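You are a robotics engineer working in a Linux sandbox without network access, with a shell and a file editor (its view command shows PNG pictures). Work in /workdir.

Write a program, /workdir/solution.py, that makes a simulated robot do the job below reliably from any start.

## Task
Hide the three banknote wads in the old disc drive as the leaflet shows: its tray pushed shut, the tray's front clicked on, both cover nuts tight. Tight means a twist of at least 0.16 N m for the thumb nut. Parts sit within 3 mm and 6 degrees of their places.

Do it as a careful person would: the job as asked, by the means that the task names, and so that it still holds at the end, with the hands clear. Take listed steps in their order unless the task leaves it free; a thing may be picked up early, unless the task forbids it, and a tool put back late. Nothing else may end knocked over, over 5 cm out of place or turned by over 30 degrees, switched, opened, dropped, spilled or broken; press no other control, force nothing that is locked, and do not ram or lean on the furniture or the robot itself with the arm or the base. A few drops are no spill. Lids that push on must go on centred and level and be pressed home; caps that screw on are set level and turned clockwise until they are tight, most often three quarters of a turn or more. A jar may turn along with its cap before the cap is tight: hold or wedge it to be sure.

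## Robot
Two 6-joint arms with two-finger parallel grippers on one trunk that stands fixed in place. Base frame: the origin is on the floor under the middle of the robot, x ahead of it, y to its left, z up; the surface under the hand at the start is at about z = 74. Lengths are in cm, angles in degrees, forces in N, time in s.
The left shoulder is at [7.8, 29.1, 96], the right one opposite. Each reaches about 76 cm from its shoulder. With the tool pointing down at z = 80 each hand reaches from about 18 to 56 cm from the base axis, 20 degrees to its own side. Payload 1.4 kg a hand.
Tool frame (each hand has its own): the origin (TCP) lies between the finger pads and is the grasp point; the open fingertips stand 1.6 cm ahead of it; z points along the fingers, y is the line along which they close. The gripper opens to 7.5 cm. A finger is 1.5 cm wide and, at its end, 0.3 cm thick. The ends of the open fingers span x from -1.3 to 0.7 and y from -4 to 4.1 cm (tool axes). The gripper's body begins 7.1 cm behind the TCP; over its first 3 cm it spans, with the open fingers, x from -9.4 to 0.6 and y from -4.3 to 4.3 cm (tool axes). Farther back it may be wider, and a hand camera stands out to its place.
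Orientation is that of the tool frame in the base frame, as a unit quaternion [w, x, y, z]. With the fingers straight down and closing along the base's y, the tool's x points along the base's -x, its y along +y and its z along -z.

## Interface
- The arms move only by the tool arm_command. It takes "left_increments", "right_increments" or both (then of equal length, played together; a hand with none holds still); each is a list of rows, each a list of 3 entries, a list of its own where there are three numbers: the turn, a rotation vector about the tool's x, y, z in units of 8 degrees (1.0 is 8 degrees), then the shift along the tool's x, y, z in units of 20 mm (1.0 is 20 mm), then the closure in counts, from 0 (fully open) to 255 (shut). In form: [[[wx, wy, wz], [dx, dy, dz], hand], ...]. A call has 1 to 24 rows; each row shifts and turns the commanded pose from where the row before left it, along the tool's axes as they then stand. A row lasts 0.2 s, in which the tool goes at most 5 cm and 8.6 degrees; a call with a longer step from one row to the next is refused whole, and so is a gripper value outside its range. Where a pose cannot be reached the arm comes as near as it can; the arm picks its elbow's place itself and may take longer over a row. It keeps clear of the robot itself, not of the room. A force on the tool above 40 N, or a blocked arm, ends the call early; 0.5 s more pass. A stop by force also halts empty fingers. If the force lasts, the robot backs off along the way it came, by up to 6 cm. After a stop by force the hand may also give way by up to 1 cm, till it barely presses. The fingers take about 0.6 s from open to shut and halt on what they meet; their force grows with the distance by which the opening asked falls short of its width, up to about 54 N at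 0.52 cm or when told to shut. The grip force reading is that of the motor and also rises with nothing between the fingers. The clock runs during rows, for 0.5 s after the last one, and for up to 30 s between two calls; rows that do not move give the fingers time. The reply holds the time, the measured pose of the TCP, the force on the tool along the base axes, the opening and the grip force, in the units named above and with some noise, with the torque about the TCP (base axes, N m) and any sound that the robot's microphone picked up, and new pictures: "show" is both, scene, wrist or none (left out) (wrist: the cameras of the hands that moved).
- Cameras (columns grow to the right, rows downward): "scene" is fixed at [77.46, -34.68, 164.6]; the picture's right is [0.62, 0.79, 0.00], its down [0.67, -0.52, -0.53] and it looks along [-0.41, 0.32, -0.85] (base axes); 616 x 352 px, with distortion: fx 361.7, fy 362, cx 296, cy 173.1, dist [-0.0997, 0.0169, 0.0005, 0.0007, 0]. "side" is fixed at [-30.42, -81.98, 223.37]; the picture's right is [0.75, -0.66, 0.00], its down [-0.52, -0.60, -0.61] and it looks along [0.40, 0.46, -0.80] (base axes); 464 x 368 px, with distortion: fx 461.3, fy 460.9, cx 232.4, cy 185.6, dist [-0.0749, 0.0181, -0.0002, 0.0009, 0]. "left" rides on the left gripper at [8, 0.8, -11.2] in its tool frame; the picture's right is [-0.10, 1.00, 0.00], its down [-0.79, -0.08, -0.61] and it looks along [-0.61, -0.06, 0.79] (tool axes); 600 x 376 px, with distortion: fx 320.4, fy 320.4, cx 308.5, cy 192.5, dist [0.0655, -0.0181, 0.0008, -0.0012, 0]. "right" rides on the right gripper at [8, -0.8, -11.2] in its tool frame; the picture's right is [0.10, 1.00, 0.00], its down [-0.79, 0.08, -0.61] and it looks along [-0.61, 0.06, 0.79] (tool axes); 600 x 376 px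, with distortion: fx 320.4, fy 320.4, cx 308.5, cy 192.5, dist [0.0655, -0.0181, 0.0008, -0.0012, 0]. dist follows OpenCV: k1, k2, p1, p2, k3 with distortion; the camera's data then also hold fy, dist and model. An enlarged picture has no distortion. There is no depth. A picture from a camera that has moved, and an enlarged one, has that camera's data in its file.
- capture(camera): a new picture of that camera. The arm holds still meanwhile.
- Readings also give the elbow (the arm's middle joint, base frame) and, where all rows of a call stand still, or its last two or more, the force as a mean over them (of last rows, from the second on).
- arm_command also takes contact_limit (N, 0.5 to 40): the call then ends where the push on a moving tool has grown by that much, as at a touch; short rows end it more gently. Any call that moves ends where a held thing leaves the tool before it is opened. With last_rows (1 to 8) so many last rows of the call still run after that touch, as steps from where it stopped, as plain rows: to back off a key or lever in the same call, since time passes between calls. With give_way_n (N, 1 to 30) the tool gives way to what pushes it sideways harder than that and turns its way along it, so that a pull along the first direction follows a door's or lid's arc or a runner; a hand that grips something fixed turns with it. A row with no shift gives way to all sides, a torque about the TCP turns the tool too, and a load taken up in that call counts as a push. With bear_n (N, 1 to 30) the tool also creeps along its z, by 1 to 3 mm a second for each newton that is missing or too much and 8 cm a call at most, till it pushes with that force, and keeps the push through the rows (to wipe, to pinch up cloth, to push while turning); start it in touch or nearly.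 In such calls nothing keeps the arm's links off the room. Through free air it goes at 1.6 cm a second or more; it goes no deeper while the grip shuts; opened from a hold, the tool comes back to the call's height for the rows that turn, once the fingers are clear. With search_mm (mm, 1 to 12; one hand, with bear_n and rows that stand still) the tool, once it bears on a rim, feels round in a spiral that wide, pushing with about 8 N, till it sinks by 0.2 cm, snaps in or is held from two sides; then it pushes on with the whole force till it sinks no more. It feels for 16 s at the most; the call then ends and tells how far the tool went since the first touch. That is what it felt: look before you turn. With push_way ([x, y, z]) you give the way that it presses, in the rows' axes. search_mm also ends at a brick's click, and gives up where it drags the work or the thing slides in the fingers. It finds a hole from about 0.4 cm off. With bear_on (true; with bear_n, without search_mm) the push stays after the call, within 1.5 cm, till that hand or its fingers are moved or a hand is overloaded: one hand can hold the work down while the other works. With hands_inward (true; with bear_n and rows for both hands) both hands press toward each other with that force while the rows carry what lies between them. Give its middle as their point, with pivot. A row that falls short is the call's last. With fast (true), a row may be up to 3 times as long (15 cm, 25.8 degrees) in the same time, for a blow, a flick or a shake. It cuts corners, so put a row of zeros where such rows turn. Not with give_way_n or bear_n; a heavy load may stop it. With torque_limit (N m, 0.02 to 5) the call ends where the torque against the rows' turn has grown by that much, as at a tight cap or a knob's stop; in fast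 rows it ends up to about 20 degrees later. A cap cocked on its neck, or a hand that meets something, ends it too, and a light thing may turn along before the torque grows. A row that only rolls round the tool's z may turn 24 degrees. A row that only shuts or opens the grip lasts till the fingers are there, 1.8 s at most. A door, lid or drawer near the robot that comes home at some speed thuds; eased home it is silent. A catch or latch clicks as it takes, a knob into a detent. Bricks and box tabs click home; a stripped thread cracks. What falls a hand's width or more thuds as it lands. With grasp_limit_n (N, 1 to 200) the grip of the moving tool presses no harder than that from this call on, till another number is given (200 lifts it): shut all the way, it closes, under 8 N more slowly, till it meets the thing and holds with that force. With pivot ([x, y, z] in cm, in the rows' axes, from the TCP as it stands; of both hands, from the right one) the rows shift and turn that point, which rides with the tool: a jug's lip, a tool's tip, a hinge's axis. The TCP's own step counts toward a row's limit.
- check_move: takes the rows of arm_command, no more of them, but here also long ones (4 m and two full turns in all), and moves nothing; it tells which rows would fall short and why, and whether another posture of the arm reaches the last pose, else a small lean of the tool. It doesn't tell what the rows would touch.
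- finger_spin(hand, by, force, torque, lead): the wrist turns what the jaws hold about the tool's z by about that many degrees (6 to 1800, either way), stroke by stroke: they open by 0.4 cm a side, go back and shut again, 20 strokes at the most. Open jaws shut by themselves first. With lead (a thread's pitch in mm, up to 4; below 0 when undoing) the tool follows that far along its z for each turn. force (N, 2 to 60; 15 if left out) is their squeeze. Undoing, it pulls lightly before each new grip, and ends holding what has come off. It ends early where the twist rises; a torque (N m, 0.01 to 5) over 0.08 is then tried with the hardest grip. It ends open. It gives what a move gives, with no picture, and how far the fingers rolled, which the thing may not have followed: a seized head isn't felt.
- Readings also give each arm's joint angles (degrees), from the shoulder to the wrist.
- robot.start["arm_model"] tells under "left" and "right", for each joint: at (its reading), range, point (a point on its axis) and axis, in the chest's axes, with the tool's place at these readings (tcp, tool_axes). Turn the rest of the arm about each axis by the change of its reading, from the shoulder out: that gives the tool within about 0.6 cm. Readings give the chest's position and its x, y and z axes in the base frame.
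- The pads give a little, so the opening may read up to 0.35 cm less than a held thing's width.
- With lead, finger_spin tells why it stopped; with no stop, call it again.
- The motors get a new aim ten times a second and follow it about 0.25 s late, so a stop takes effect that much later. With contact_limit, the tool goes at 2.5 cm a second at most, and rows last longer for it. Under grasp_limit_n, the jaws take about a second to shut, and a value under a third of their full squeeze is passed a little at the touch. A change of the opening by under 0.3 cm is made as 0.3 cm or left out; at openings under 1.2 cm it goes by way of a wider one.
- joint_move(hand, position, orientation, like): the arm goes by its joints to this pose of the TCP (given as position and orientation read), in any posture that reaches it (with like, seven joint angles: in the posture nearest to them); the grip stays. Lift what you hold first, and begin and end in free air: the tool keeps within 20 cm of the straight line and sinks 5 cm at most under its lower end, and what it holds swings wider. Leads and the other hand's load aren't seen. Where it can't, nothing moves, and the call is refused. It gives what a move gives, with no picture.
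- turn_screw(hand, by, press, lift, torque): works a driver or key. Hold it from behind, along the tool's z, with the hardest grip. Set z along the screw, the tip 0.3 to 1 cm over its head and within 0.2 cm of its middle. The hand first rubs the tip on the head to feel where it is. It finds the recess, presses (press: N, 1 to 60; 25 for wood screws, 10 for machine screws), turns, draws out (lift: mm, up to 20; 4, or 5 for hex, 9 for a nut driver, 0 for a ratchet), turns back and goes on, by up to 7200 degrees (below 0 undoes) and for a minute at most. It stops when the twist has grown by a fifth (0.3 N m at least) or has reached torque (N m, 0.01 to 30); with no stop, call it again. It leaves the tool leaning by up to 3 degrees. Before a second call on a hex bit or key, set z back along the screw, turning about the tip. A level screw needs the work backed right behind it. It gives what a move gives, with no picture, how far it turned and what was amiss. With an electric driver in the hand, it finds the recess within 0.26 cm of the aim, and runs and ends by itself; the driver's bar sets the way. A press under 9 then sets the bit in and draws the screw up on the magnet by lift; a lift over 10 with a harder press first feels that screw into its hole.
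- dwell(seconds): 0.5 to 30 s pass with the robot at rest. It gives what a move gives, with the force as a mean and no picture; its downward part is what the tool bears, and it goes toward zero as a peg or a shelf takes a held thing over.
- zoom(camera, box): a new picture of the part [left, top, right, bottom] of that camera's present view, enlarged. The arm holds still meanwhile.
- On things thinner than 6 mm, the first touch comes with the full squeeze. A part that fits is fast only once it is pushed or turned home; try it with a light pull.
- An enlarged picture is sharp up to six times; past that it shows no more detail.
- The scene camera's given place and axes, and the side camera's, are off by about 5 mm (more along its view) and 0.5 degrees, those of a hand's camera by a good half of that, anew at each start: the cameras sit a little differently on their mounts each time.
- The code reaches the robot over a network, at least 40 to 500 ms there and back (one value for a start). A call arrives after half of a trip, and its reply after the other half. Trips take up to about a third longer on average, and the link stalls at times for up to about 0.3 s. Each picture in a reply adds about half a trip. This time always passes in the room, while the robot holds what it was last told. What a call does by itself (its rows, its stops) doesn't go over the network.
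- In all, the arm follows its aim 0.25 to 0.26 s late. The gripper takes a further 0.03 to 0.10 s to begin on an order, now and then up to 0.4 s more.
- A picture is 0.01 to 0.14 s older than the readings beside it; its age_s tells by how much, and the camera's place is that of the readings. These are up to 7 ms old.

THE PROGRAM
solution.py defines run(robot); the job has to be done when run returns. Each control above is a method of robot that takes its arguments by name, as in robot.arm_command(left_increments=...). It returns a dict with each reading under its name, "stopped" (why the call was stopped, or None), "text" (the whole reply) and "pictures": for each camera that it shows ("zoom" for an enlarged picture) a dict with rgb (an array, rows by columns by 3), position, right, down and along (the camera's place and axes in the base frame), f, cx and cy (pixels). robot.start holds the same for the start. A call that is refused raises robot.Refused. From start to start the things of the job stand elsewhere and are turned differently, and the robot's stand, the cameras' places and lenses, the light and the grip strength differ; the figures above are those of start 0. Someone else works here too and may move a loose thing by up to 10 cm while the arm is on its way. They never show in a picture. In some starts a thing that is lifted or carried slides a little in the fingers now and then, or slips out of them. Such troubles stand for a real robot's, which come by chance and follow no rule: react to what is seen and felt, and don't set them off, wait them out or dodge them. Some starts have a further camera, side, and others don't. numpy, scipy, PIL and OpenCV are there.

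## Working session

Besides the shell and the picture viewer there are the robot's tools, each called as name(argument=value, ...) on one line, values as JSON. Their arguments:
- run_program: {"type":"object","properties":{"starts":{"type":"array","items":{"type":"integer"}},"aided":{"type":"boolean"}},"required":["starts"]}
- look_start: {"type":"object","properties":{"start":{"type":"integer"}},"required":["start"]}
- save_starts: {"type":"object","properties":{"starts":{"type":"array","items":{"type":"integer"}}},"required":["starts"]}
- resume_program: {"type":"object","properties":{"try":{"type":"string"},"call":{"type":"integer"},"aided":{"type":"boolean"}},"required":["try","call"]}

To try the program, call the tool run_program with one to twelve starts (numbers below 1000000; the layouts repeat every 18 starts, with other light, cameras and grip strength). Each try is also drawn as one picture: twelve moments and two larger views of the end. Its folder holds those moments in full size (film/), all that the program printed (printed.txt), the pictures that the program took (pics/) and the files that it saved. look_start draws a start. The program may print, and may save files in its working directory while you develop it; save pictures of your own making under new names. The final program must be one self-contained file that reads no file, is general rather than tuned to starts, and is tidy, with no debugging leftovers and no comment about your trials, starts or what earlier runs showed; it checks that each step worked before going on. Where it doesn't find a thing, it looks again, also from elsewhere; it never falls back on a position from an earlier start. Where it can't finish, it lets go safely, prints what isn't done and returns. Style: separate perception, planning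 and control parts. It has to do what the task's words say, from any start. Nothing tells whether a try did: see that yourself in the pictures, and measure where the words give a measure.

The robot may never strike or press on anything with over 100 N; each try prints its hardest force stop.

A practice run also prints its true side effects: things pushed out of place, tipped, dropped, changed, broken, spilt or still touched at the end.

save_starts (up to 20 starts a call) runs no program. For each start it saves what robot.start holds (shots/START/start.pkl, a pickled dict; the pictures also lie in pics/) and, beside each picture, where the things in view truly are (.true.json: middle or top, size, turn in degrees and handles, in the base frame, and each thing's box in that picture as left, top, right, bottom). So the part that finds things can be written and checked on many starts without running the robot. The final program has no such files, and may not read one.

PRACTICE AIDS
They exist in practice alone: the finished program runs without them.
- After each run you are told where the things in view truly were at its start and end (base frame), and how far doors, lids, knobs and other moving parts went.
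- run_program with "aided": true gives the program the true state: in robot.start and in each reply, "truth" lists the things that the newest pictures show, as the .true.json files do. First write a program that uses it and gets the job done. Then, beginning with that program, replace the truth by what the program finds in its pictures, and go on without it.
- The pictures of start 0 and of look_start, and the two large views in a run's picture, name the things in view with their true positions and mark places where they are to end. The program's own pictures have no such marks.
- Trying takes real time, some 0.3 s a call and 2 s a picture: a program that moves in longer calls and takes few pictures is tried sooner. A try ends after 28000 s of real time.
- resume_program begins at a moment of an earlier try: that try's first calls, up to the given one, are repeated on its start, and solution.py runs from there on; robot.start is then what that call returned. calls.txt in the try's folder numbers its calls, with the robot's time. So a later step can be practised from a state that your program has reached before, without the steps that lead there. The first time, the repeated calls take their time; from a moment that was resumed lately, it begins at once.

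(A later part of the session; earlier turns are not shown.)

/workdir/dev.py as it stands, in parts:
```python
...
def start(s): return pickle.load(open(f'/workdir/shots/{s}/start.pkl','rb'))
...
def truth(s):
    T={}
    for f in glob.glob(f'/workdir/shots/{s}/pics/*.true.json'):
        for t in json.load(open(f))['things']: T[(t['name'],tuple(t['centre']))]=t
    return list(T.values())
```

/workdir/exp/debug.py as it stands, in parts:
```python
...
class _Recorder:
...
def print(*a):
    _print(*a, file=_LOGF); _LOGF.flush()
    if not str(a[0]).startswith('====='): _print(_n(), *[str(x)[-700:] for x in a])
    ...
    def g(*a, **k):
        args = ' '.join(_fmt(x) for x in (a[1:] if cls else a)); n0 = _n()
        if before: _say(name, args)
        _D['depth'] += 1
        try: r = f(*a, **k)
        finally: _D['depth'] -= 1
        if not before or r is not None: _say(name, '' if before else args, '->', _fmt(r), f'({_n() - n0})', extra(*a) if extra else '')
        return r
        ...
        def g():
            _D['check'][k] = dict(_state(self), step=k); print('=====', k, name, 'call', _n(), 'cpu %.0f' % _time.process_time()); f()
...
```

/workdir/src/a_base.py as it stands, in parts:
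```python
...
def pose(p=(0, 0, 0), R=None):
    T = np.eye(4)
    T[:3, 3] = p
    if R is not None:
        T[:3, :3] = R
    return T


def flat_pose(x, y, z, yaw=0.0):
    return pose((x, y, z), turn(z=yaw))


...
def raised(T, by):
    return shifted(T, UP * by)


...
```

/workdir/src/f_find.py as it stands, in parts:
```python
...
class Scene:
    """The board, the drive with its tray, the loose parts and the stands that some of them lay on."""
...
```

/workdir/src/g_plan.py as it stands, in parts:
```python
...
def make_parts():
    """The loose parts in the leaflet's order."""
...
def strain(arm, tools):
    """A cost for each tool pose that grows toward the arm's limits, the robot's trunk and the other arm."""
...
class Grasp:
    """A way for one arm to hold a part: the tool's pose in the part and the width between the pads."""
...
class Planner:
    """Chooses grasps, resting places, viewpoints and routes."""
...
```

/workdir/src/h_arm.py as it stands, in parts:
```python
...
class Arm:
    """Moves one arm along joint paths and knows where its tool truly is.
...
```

View /workdir/v/a.png

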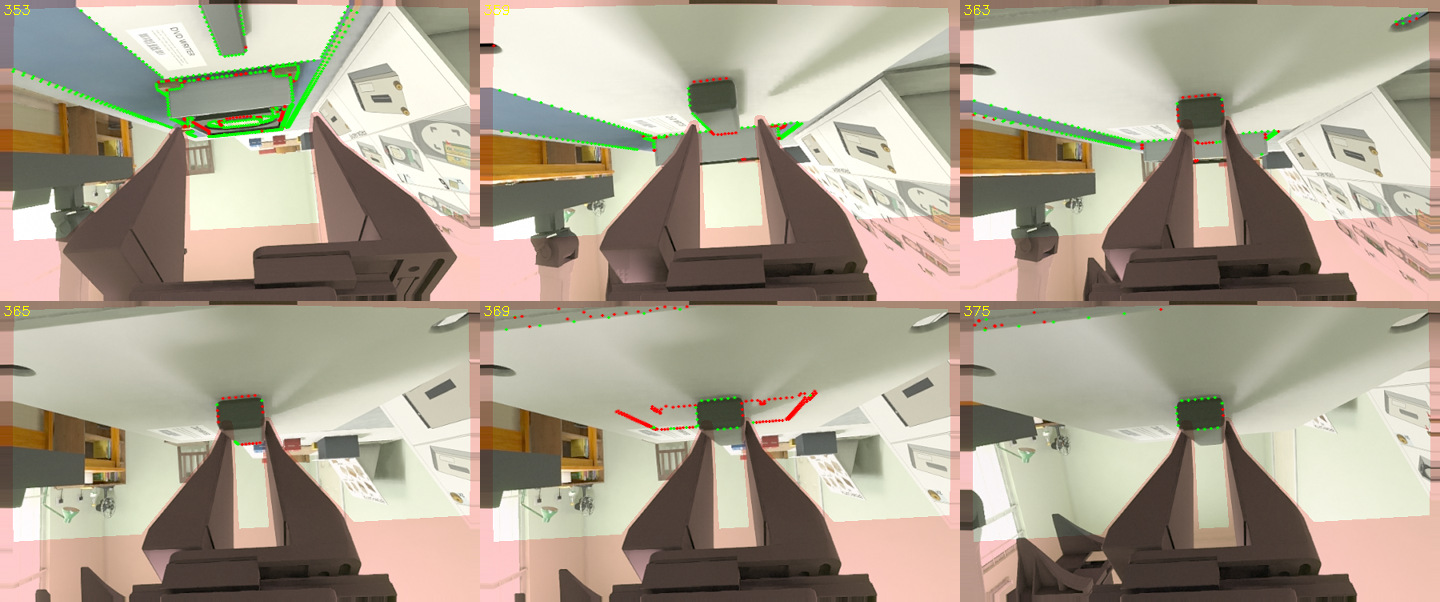

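```bash
cd /workdir; cat > t_cover.py <<'EOF'
from dev import *
class R: pass
for s in map(int,sys.argv[1:]):
    st=start(s);T=truth(s);O=np.r_[[x for x in T if x['name']=='old disc drive'][0]['centre'][:2],74.8]
    r=R();r.start=st;arms=[Arm(r,h,pose(O)) for h in ('left','right')];S=Scene(make_parts());P=Planner(arms,S);S.tray_out=0
    c=S.parts[5];c.pose=flat_pose(2,25.15,0,0)
    o=[]
    for a in arms:
      for yaw in (90,270):
        for y in (-2.8,0,2.8):
            G=[Grasp(a,flat_pose(0,y,1.6,yaw),1.82,p) for p in np.arange(-30,51,5)]
            goal=np.array([strain(a,c.goal@g.tool)+np.isinf(strain(a,raised(c.goal@g.tool,6)))*99 for g in G]);st_=np.array([strain(a,c.pose@g.tool)+np.isinf(strain(a,raised(c.pose@g.tool,6)))*99 for g in G])
            ok=[(g.pitch,x,b) for g,x,b in zip(G,goal,st_) if x<3]
            if ok: p,x,b=min(ok,key=lambda t:abs(t[0]));o.append(f"{a.name[0]}{yaw}y{y:+.0f}:{p}({x:.1f}{'D' if b<3 else ''})")
    print(s,O[:2],' '.join(o))
EOF
OMP_NUM_THREADS=1 python3 t_cover.py 0 1 2 3 4 5 7 9 11 12 13 16
```

```text
0 [43.3  3. ] l90y+0:-20(2.5D) l90y+3:-10(2.0D) l270y-3:0(0.7D) l270y+0:0(0.0D) l270y+3:0(0.0D) r90y-3:5(0.2) r90y+0:10(0.4) r90y+3:15(0.6)
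1 [38.3 -7. ] l270y-3:15(0.3D) l270y+0:5(0.9D) l270y+3:0(0.5D) r90y-3:0(0.0) r90y+0:0(0.0) r90y+3:0(0.0) r270y-3:-5(1.8) r270y+0:-15(2.1) r270y+3:-30(2.4)
2 [48.3 -7. ] l270y-3:35(0.8D) l270y+0:30(0.7D) l270y+3:25(0.6D) r90y-3:0(0.1) r90y+0:0(0.7) r90y+3:10(0.3) r270y-3:0(0.6) r270y+0:0(1.7) r270y+3:-5(2.4)
3 [48.3  3. ] l90y-3:-25(2.4D) l90y+0:-10(2.3D) l90y+3:0(2.2D) l270y-3:15(0.7D) l270y+0:10(0.5D) l270y+3:5(0.3D) r90y-3:20(0.2) r90y+0:25(0.3) r90y+3:30(0.4) r270y-3:-30(2.6)
4 [53.3  8. ] l90y-3:-5(1.7D) l90y+0:0(1.2D) l90y+3:0(0.3D) l270y-3:25(0.7D) l270y+0:20(0.6D) l270y+3:15(0.6D) r90y-3:45(0.6) r90y+0:50(0.6)
5 [53.3 -7. ] l270y-3:50(1.1D) l270y+0:45(1.1D) l270y+3:40(1.1D) r90y-3:15(0.8) r90y+0:25(0.4) r90y+3:30(0.4) r270y-3:0(0.5) r270y+0:0(1.9) r270y+3:-10(1.4)
7 [43.3 -2. ] l270y-3:15(0.2D) l270y+0:5(0.8D) l270y+3:0(0.5D) r90y-3:0(0.0) r90y+0:0(0.2) r90y+3:5(0.4) r270y-3:-15(2.1) r270y+0:-30(2.5)
9 [48.3 -2. ] l90y+3:-20(2.5D) l270y-3:25(0.8D) l270y+0:20(0.6D) l270y+3:15(0.5D) r90y-3:5(0.7) r90y+0:15(0.3) r90y+3:20(0.4) r270y-3:-5(2.1) r270y+0:-15(2.4)
11 [ 43.3 -12. ] l270y-3:35(1.3D) l270y+0:30(0.5D) l270y+3:25(0.2D) r90y-3:0(0.0) r90y+0:0(0.0) r90y+3:0(0.0) r270y-3:0(0.0) r270y+0:0(0.5) r270y+3:0(1.7)
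12 [43.3 -7. ] l270y-3:25(0.3D) l270y+0:20(0.2D) l270y+3:10(0.8D) r90y-3:0(0.0) r90y+0:0(0.0) r90y+3:0(0.0) r270y-3:0(1.4) r270y+0:-5(2.2) r270y+3:-15(2.4)
13 [53.3  3. ] l90y-3:-15(2.8D) l90y+0:-10(1.9D) l90y+3:-5(1.3D) l270y-3:35(0.6D) l270y+0:30(0.6D) l270y+3:25(0.5D) r90y-3:35(0.8) r90y+0:40(0.8) r90y+3:45(0.8) r270y-3:-20(2.3)
16 [53.3 -2. ] l90y+0:-25(2.7D) l90y+3:-15(2.4D) l270y-3:45(0.4D) l270y+0:40(0.5D) l270y+3:35(0.5D) r90y-3:25(0.9) r90y+0:30(0.9) r90y+3:35(0.9) r270y-3:-5(2.1) r270y+0:-10(2.8) r270y+3:-20(2.7)
```

```bash
cd /workdir && ls && wc -l src/*.py
```

```text
P.json
an1.py
an10.py
an2.py
an3.py
an4.py
an5.py
an6.py
an7.py
an8.py
an9.py
an_drift.py
build.sh
calib1.py
calib2.py
calib3.py
calib4.py
cams.pkl
dev.py
ed.py
exp
fake.py
fric.npy
lib0.py
mk.sh
mont.py
objs.pkl
old
orth.py
path.py
pics
plot.py
pmodel.py
runs
shots
show.py
sim1.py
sim2.py
solution.py
src
start0
startviews.pkl
t_body.py
t_body2.py
t_cover.py
t_dbg.py
t_edge.py
t_find.py
t_front.py
t_hold.py
t_mount.py
t_nut.py
t_park.py
t_plan.py
t_reg.py
v
vw.py
   118 src/a_base.py
    99 src/b_shape.py
   162 src/c_models.py
   350 src/d_track.py
    64 src/e_filter.py
   327 src/f_find.py
   238 src/g_plan.py
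   214 src/h_arm.py
   485 src/i_job.py
  2057 total
```

```bash
cd /workdir && cat src/i_job.py
```

```text
# ======================================================================================================================
# The job
# ======================================================================================================================

class Unfinished(Exception):
    """A step could not be done."""


class Job:
    PARKING = {"left": (26, 28, 100), "right": (26, -28, 100)}
    BOARD_MIDDLE, BOARD_REACH = (-3.5, -3), (20, 42)

    def __init__(self, robot):
        pictures = robot.start["pictures"]
        self.robot, self.scene = robot, Scene(make_parts())
        self.world, _ = locate_board(pictures["scene"], self.scene)
        self.arms = [Arm(robot, name, self.world) for name in self.PARKING]
        self.eyes = {arm: Eye(arm, other, self.scene, pictures[arm.name]) for arm, other in (self.arms, self.arms[::-1])}
        self.planner = Planner(self.arms, self.scene)
        self.parked = set()
        for arm, eye in self.eyes.items():
            eye.look(pictures[arm.name])

    def steps(self):
        first, second, card, slim, front, cover, near_nut, far_nut = self.scene.parts
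        return [("finding the parts", self.survey),
                ("first thick wad into its pocket", lambda: self.seat(first)),
                ("second thick wad into its pocket", lambda: self.seat(second)),
                ("circuit card onto its posts", lambda: self.seat(card)),
                ("tray pushed shut", self.shut_tray),
                ("slim wad into the tray", lambda: self.seat(slim)),
                ("tray front clicked on", lambda: self.click_on(front)),
                ("cover on", lambda: self.seat(cover)),
                ("first nut tight", lambda: self.screw_on(near_nut)),
                ("second nut tight", lambda: self.screw_on(far_nut))]

    def persist(self, step):
        """Does a step, taking it up again after each mishap."""
        for attempt in range(9):
            try:
                if attempt:
                    self.regroup()
                return step()
            except Mishap as mishap:
                print(f"Starting over: {mishap}")
        raise Unfinished("it went wrong again and again")

    def regroup(self):
        """Lifts the hands clear after a mishap and makes sure of where the board is."""
        for arm in self.arms:
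            part = self.load(arm)
            if part and self.has_left(part):
                arm.open(part.grasp.wide)
                part.pose, part.grasp, part.missed = arm.tool @ part.pose, None, True
            elif part is None and arm.closure == 255 and arm.opening > 0.5:
                arm.open(arm.opening + 1)
            if arm not in self.parked:
                arm.glide(raised(arm.tool, max(3.0, 11 - arm.tool[2, 3])))
                if not self.eyes[arm].look(arm.picture()):
                    self.get_bearings()

    def get_bearings(self):
        for arm in self.arms:
            self.park(arm)
        world, match = locate_board(self.robot.capture(camera="scene")["pictures"]["scene"], self.scene)
        world = world if match > 0.4 else self.world
        for arm in self.arms:
            arm.filter.follow_board(inverse(self.world) @ world, 0.8, 1.0)
            self.eyes[arm].look(arm.picture())
        self.world = world

    # Moving and looking

    def look(self, arm):
        part = self.load(arm)
        if part and self.has_left(part):
            raise Mishap(f"the {part.name} has left the fingers")
        if not self.eyes[arm].look(arm.picture()):
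            raise Mishap("the drive is not seen where it should be")
        return self.eyes[arm].view

    def load(self, arm):
        return next((part for part in self.scene.parts if part.holder is arm), None)

    @staticmethod
    def has_left(part):
        return "left the tool" in (part.holder.reply["stopped"] or "") or part.holder.opening < part.grasp.width - 0.6

    def park(self, arm):
        if arm not in self.parked:
            target = inverse(self.world) @ pose(self.PARKING[arm.name], DOWN)
            arm.follow(self.planner.route(arm, target, self.load(arm)))
            self.parked.add(arm)

    def travel(self, arm, target, alone=True):
        """Takes an arm to a pose over the board, by default with the other one out of its way."""
        for other in self.arms:
            if other is not arm and alone:
                self.park(other)
        self.parked.discard(arm)
        arm.follow(self.planner.route(arm, target, self.load(arm)))

    def view_from(self, points, eye, arms=None):
        """Looks at these points from eye with whichever hand suits. Returns the view, or None."""
        arm, tool = self.planner.viewpoint(points, np.array(eye, float), arms)
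        if arm is None:
            return None
        self.travel(arm, tool, alone=arms is None)
        if arm.closure:
            arm.open(WIDEST)
        return self.look(arm)

    def view_round(self, x, y, distance, arms=None):
        """Looks at the board round a place."""
        for back in (0.4, 0.7, 1.0):
            eye = (x, y, 0) + unit(np.array([-back, 0, 1])) * distance
            view = self.view_from(grid((x - distance / 6, x + distance / 6), (y - distance / 2, y + distance / 2), [0]), eye, arms)
            if view is not None:
                return [view]
        return []

    def survey(self):
        first, second, card, slim, front, cover, *nuts = self.scene.parts
        views = [eye.view for eye in self.eyes.values() if eye.match >= 0.4]
        for x in (-12, 2, -7):
            for arm, y in zip(self.arms, (19, -22)):
                views += self.view_round(x, y, 36, [arm])
            for part in (cover, card, first, second, slim, front, *nuts):
                if part.pose is None:
                    find(views, part, self.scene, self.BOARD_MIDDLE, self.BOARD_REACH)
            views, missing = [], [part.name for part in self.scene.parts if part.pose is None]
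            if not missing:
                break
        else:
            raise Unfinished("not found: " + ", ".join(missing))
        sort_wads(first, second, slim)
        self.scene.stands = [Body(part.shape, raised(part.pose, -part.shape.corners[:, 2].max())) for part in (card, slim)]

    def spot(self, arm, part):
        """Looks for a lying part where it should be, and then round about. Returns whether it was seen."""
        view = self.look(arm)
        if not part.seen:
            part.missed = not find([view], part, self.scene, part.pose[:2, 3], 12, 5.5)
        return part.seen

    def recover(self, part):
        """Looks round the place where a part last was, and then all over the board."""
        for x, y, distance in [(*part.pose[:2, 3], 26), (*part.pose[:2, 3], 34), *grid((-13, 2), (0, 24, -26), [34])]:
            if find(self.view_round(x, y, distance), part, self.scene, (x, y), (14, 21), 5.5):
                return
        raise Unfinished(f"the {part.name} was lost from sight")

    # Picking and putting

    @staticmethod
    def grip(part, grasp, place):
        """Shuts the fingers on a part that is at this place. Returns whether they have it."""
        arm = grasp.arm
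        in_hand = inverse(arm.tool) @ place
        arm.shut(part.squeeze)
        if not grasp.fits(arm.opening):
            arm.open(grasp.wide)
            return False
        part.pose = shifted(in_hand, (0, -(in_hand @ grasp.tool)[1, 3], 0))
        part.grasp, part.doubt = grasp, part.doubt + spread(0.04, 0.8)
        return True

    def pick(self, part, grasp):
        """Takes hold of a part. Returns whether the hand has it."""
        arm, planned = grasp.arm, part.body().corners()

        def still_there():
            shift = abs(part.body().corners() - planned).max() if self.spot(arm, part) else np.inf
            return shift < 0.4 or (shift < 1.5 and grasp.is_free(self.scene, part, part.pose, grasp.wide))

        self.travel(arm, raised(part.pose @ grasp.tool, 6))
        if arm.closure:
            arm.open(WIDEST)
        if not still_there():
            return False
        if not grasp.is_free(self.scene, part, raised(part.pose, 1), WIDEST):
            arm.open(grasp.wide)
        arm.glide(raised(part.pose @ grasp.tool, 2.0))
        if not still_there():
            return False
        arm.open(grasp.wide)
        arm.settle(raised(part.pose @ grasp.tool, 1.8), 0.15)
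        arm.glide(raised(part.pose @ grasp.tool, 0.3), 0.5)
        if not still_there():
            return False
        arm.settle(part.pose @ grasp.tool, 0.09, 2.0)
        if not self.grip(part, grasp, part.pose):
            return False
        arm.glide(raised(arm.tool, 2.5), 0.5)
        self.look(arm)
        return True

    def release(self, part):
        """Opens the fingers and draws them up."""
        arm = part.holder
        arm.relax()
        arm.open(part.grasp.loose)
        part.pose, part.grasp, part.doubt = arm.tool @ part.pose, None, spread(0.15, 1.5)
        arm.glide(raised(arm.tool, 3), 0.5)

    def set_down(self, part, place):
        """Lays a held part on the board."""
        arm = part.holder
        if place is None:
            raise Unfinished(f"there is no place to lay the {part.name} down")
        self.travel(arm, raised(place, 2) @ inverse(part.pose))
        self.look(arm)
        arm.settle(raised(place, 0.8) @ inverse(part.pose), 0.15, part.radius, 3)
        arm.lower(raised(place, -0.15) @ inverse(part.pose), 0, 0.5)
        self.release(part)
        self.spot(arm, part)

    def fetch(self, part):
        """Gets a part into a hand that can put it in, with stops to change the grasp. Returns its goal."""
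        for _ in range(8):
            if part.holder:
                goal = self.planner.goal_in_hand(part)
                if goal is not None:
                    return goal
                self.set_down(part, self.planner.place_aside(part))
            if part.missed:
                self.recover(part)
            if part.shape is FRONT and not self.is_upright(part):
                self.turn_over(part)
                continue
            grasp, place, final = self.planner.transfer(part)
            if grasp is None:
                raise Unfinished(f"no hand can bring the {part.name} to its place")
            if self.pick(part, grasp):
                if final:
                    return place
                self.set_down(part, place)
        raise Mishap(f"the {part.name} could not be picked up")

    def line_up(self, part, place, approach):
        """Carries a held part by these offsets from its place and holds it just over it."""
        arm = part.holder

        def tool(offset):
            return shifted(place, offset) @ inverse(part.pose)

        if len(approach) > 1:
            self.travel(arm, raised(tool(approach[0]), 1))
        for offset in approach:
            self.look(arm)
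            arm.settle(tool(offset), 0.15, part.radius, 3)
        for _ in range(3):
            self.look(arm)
            if arm.aside(offset_between(arm.tool, tool(approach[-1])), part.radius) < 0.07:
                break
            arm.settle(tool(approach[-1]), 0.06, part.radius)

    def insert(self, part, place, depth):
        """Lowers a held part into its place, if need be a few times. Returns whether it came within depth of it."""
        arm = part.holder
        for attempt in range(4):
            self.line_up(part, place, part.approach[-1 if attempt else 0:])
            if arm.lower(raised(place, -0.1) @ inverse(part.pose), part.radius) - 0.1 < depth:
                return True
            arm.glide(raised(arm.tool, 0.6), 0.5)
        return False

    @staticmethod
    def is_seated(part, within=0.28):
        if part.holder or part.missed or not part.seen:
            return False
        return abs(part.body().corners() - apply(part.goals(yaw_of(part.pose))[0], part.shape.corners)).max() < within

    def seat(self, part):
        for _ in range(4):
            place, arm = self.fetch(part), part.holder
            if self.insert(part, place, 0.17):
                self.release(part)
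                self.spot(arm, part)
                if self.is_seated(part):
                    return
        raise Unfinished(f"the {part.name} does not sit in its place")

    # The tray and its front

    def shut_tray(self):
        for _ in range(3):
            start, end = (pose((0, y, 2.1)) for y in (-12.3 - self.scene.tray_out, -10.9))
            grasp = self.planner.poke([start, end], (0,))
            arm = grasp.arm
            self.travel(arm, raised(start, 5) @ grasp.tool)
            self.look(arm)
            arm.open(0)
            arm.glide(start @ grasp.tool)
            self.look(arm)
            left = arm.push(end @ grasp.tool, (0, 1, 0), 12)
            arm.relax()
            self.scene.tray_out = max(0.0, left - 0.4)
            arm.glide(shifted(arm.tool, (0, -1.5, 0)))
            arm.glide(raised(arm.tool, 6))
            arm.open(WIDEST)
            self.scene.tray_out, match = find_tray(self.look(arm), self.scene)
            if match > 0.45 and self.scene.tray_out < 0.2:
                return
        raise Unfinished("the tray does not stay shut")

    def inspect(self, front):
        """Looks at the front from its sides to tell which way up it lies."""
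        middle = front.pose[:3, 3]
        place = flat_pose(*middle[:2], self.scene.surface(middle[None, :2], front)[0], yaw_of(front.pose))
        across, fits = place[:3, 0] * -np.sign(place[0, 0]), []
        for side in (0.8, -0.8, 1.2, -1.2):
            view = self.view_from(front.body().corners(), middle + unit(across * side + UP) * 22)
            if view is not None:
                fits.append(fit_any_way_up(view, front, self.scene, place))
                evidence = np.sum([[body.evidence for body in row] for row in fits], axis=0)
                if np.diff(np.sort(evidence))[-1] > 10 and len(fits) > 1:
                    break
        best = max((row[evidence.argmax()] for row in fits), key=lambda body: body.evidence, default=None)
        if best is None or best.match < 0.55:
            front.missed = True
            raise Mishap("the tray front is not seen where it was")
        front.pose, front.seen, front.inspected = best.pose, True, True
        front.doubt = front.lying_spread(front.pose, 0.25, 0.05, 0.2, 1.5)

    def is_upright(self, front):
        if not front.inspected:
            self.inspect(front)
        return front.rest_at(front.pose) is UPRIGHT

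    def turn_over(self, front):
        """Picks the lying front up and passes it to the other hand, which holds it a quarter turn further round."""
        give, take, place = self.planner.turn_over(front)
        if give is None:
            raise Unfinished("the hands cannot stand the tray front up")
        if not self.pick(front, give):
            return
        self.travel(give.arm, place @ inverse(front.pose))
        self.look(give.arm)
        place, arm = give.arm.tool @ front.pose, take.arm
        self.travel(arm, place @ take.tool @ pose((0, 0, -10)), alone=False)
        try:
            arm.open(take.wide + 1)
            for back in (5, 2.2):
                self.look(arm)
                arm.glide(place @ take.tool @ pose((0, 0, -back)))
                place = find_in_air(self.look(arm), front, self.scene, place)
            arm.glide(place @ take.tool, 0.5)
            arm.settle(place @ take.tool, 0.12, 2, 4)
            front.doubt = spread(0.2, 1.5)
            self.grip(front, take, place)
        finally:
            spare = give if front.grasp is take else take
            spare.arm.open(spare.wide + 1)
            spare.arm.glide(spare.arm.tool @ pose((0, 0, -10)), 0.7)
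            self.park(spare.arm)
        self.look(front.holder)

    def set_on_pins(self, front):
        place, arm = self.fetch(front), front.holder
        self.line_up(front, place, front.approach)
        arm.snapped = False
        arm.lower(raised(place, 0.25) @ inverse(front.pose), 3)
        self.look(arm)
        arm.push(raised(place, 0.25) @ inverse(front.pose), -UP, 6, 0.15)
        self.release(front)
        self.spot(arm, front)

    def press_home(self, front):
        top = raised(pose(front.goal[:3, 3]), 0.76)
        grasp = self.planner.poke([top], (0,))
        arm = grasp.arm
        self.travel(arm, raised(top, 2.5) @ grasp.tool)
        arm.open(0)
        self.look(arm)
        arm.settle(raised(top, 1.0) @ grasp.tool, 0.1, 1)
        arm.push(raised(top, -1) @ grasp.tool, -UP, 33, 0.2)
        arm.relax()
        arm.glide(raised(arm.tool, 4))
        arm.open(WIDEST)
        front.doubt = spread(0.3, 2)
        self.spot(arm, front)

    def click_on(self, front):
        for _ in range(6):
            if not self.is_seated(front, 0.45):
                self.set_on_pins(front)
            elif any(arm.snapped for arm in self.arms):
                return
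            else:
                self.press_home(front)
        raise Unfinished("the tray front does not click on")

    # The nuts

    def try_thread(self, nut, place):
        """Sets the held nut on its stud and turns it a little. Returns whether the thread has taken it."""
        arm, grip = nut.holder, inverse(nut.pose)
        try:
            arm.lower(raised(place, THREAD_LENGTH - 0.1) @ grip, 0, 0.06)
            for angle in np.linspace(0, FIRST_TURN, 8):
                arm.bear(place @ flat_pose(0, 0, 0, angle) @ grip, 0.03, 3)
        except Mishap:
            if self.has_left(nut):
                raise
        return arm.is_tied()

    def start_thread(self, nut):
        for attempt in range(16):
            fresh, place = nut.holder is None, self.fetch(nut)
            place = shifted(place, turn(z=137 * attempt) @ (0.04 * np.sqrt(attempt), 0, 0))
            self.line_up(nut, place, nut.approach[0 if fresh else -1:])
            if self.try_thread(nut, place):
                self.release(nut)
                nut.pose = raised(nut.goal, THREAD_LENGTH)
                return
            if attempt % 4 == 3 or not nut.seen:
                self.set_down(nut, self.planner.place_aside(nut))
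        raise Unfinished("the nut does not take its thread")

    def run_down(self, nut):
        """Turns a nut down its stud, stroke by stroke, and tightens it with the hardest grip."""
        grasp, heading, span = self.planner.stroke(nut)
        if grasp is None:
            raise Unfinished("no hand can turn the nut")
        arm, snug = grasp.arm, False

        def tool(angle, lift=0.0):
            return flat_pose(*nut.pose[:3, 3] + UP * lift, heading - angle) @ grasp.tool

        self.travel(arm, tool(0, 2))
        arm.open(grasp.wide)
        self.look(arm)
        arm.settle(tool(0, 1.6), 0.15, 1, 3)
        arm.glide(tool(0), 0.5)
        for _ in range(int(2 * 360 * THREAD_LENGTH / THREAD_PITCH / span)):
            nut.doubt = nut.doubt + spread(0.05, 0.1)
            self.look(arm)
            arm.settle(tool(0), 0.12, 1, 4)
            arm.shut(60 if snug else 30)
            if not grasp.fits(arm.opening):
                nut.missed = True
                raise Mishap("the nut is not between the fingers")
            tight = snug and arm.wring(nut.pose[:3, 3], TIGHT + 0.2) > TIGHT + 0.11
            snug = not snug and arm.turn_against([tool(angle, -0.15) for angle in np.linspace(0, span, 24)[1:]], 0.15)
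            turned = offset_between(arm.tool, tool(0))[5]
            arm.relax()
            arm.open(grasp.wide)
            if tight:
                return arm.glide(raised(arm.tool, 3), 0.5)
            nut.pose = raised(nut.pose, -THREAD_PITCH * turned / 360)
            arm.follow([tool(angle) for angle in np.linspace(turned, 0, int(abs(turned) / 6.5) + 2)[1:]])
        raise Unfinished("the nut does not come tight")

    def screw_on(self, nut):
        if nut.missed:
            self.recover(nut)
        if nut.holder or np.hypot(*(nut.pose - nut.goal)[:2, 3]) > 0.6:
            self.start_thread(nut)
        self.run_down(nut)

    def clear_hands(self):
        for arm in self.arms:
            part = self.load(arm)
            if part:
                self.set_down(part, self.planner.place_aside(part))
        for arm in self.arms:
            self.park(arm)


def run(robot):
    job = Job(robot)
    steps_left = job.steps()
    try:
        while steps_left:
            job.persist(steps_left[0][1])
            steps_left.pop(0)
    except (Unfinished, robot.Refused) as trouble:
        print(f"Stopped: {trouble}. Not done: " + "; ".join(name for name, _ in steps_left))
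    try:
        job.persist(job.clear_hands)
    except (Unfinished, robot.Refused) as trouble:
        print(f"The hands are not clear: {trouble}")
```

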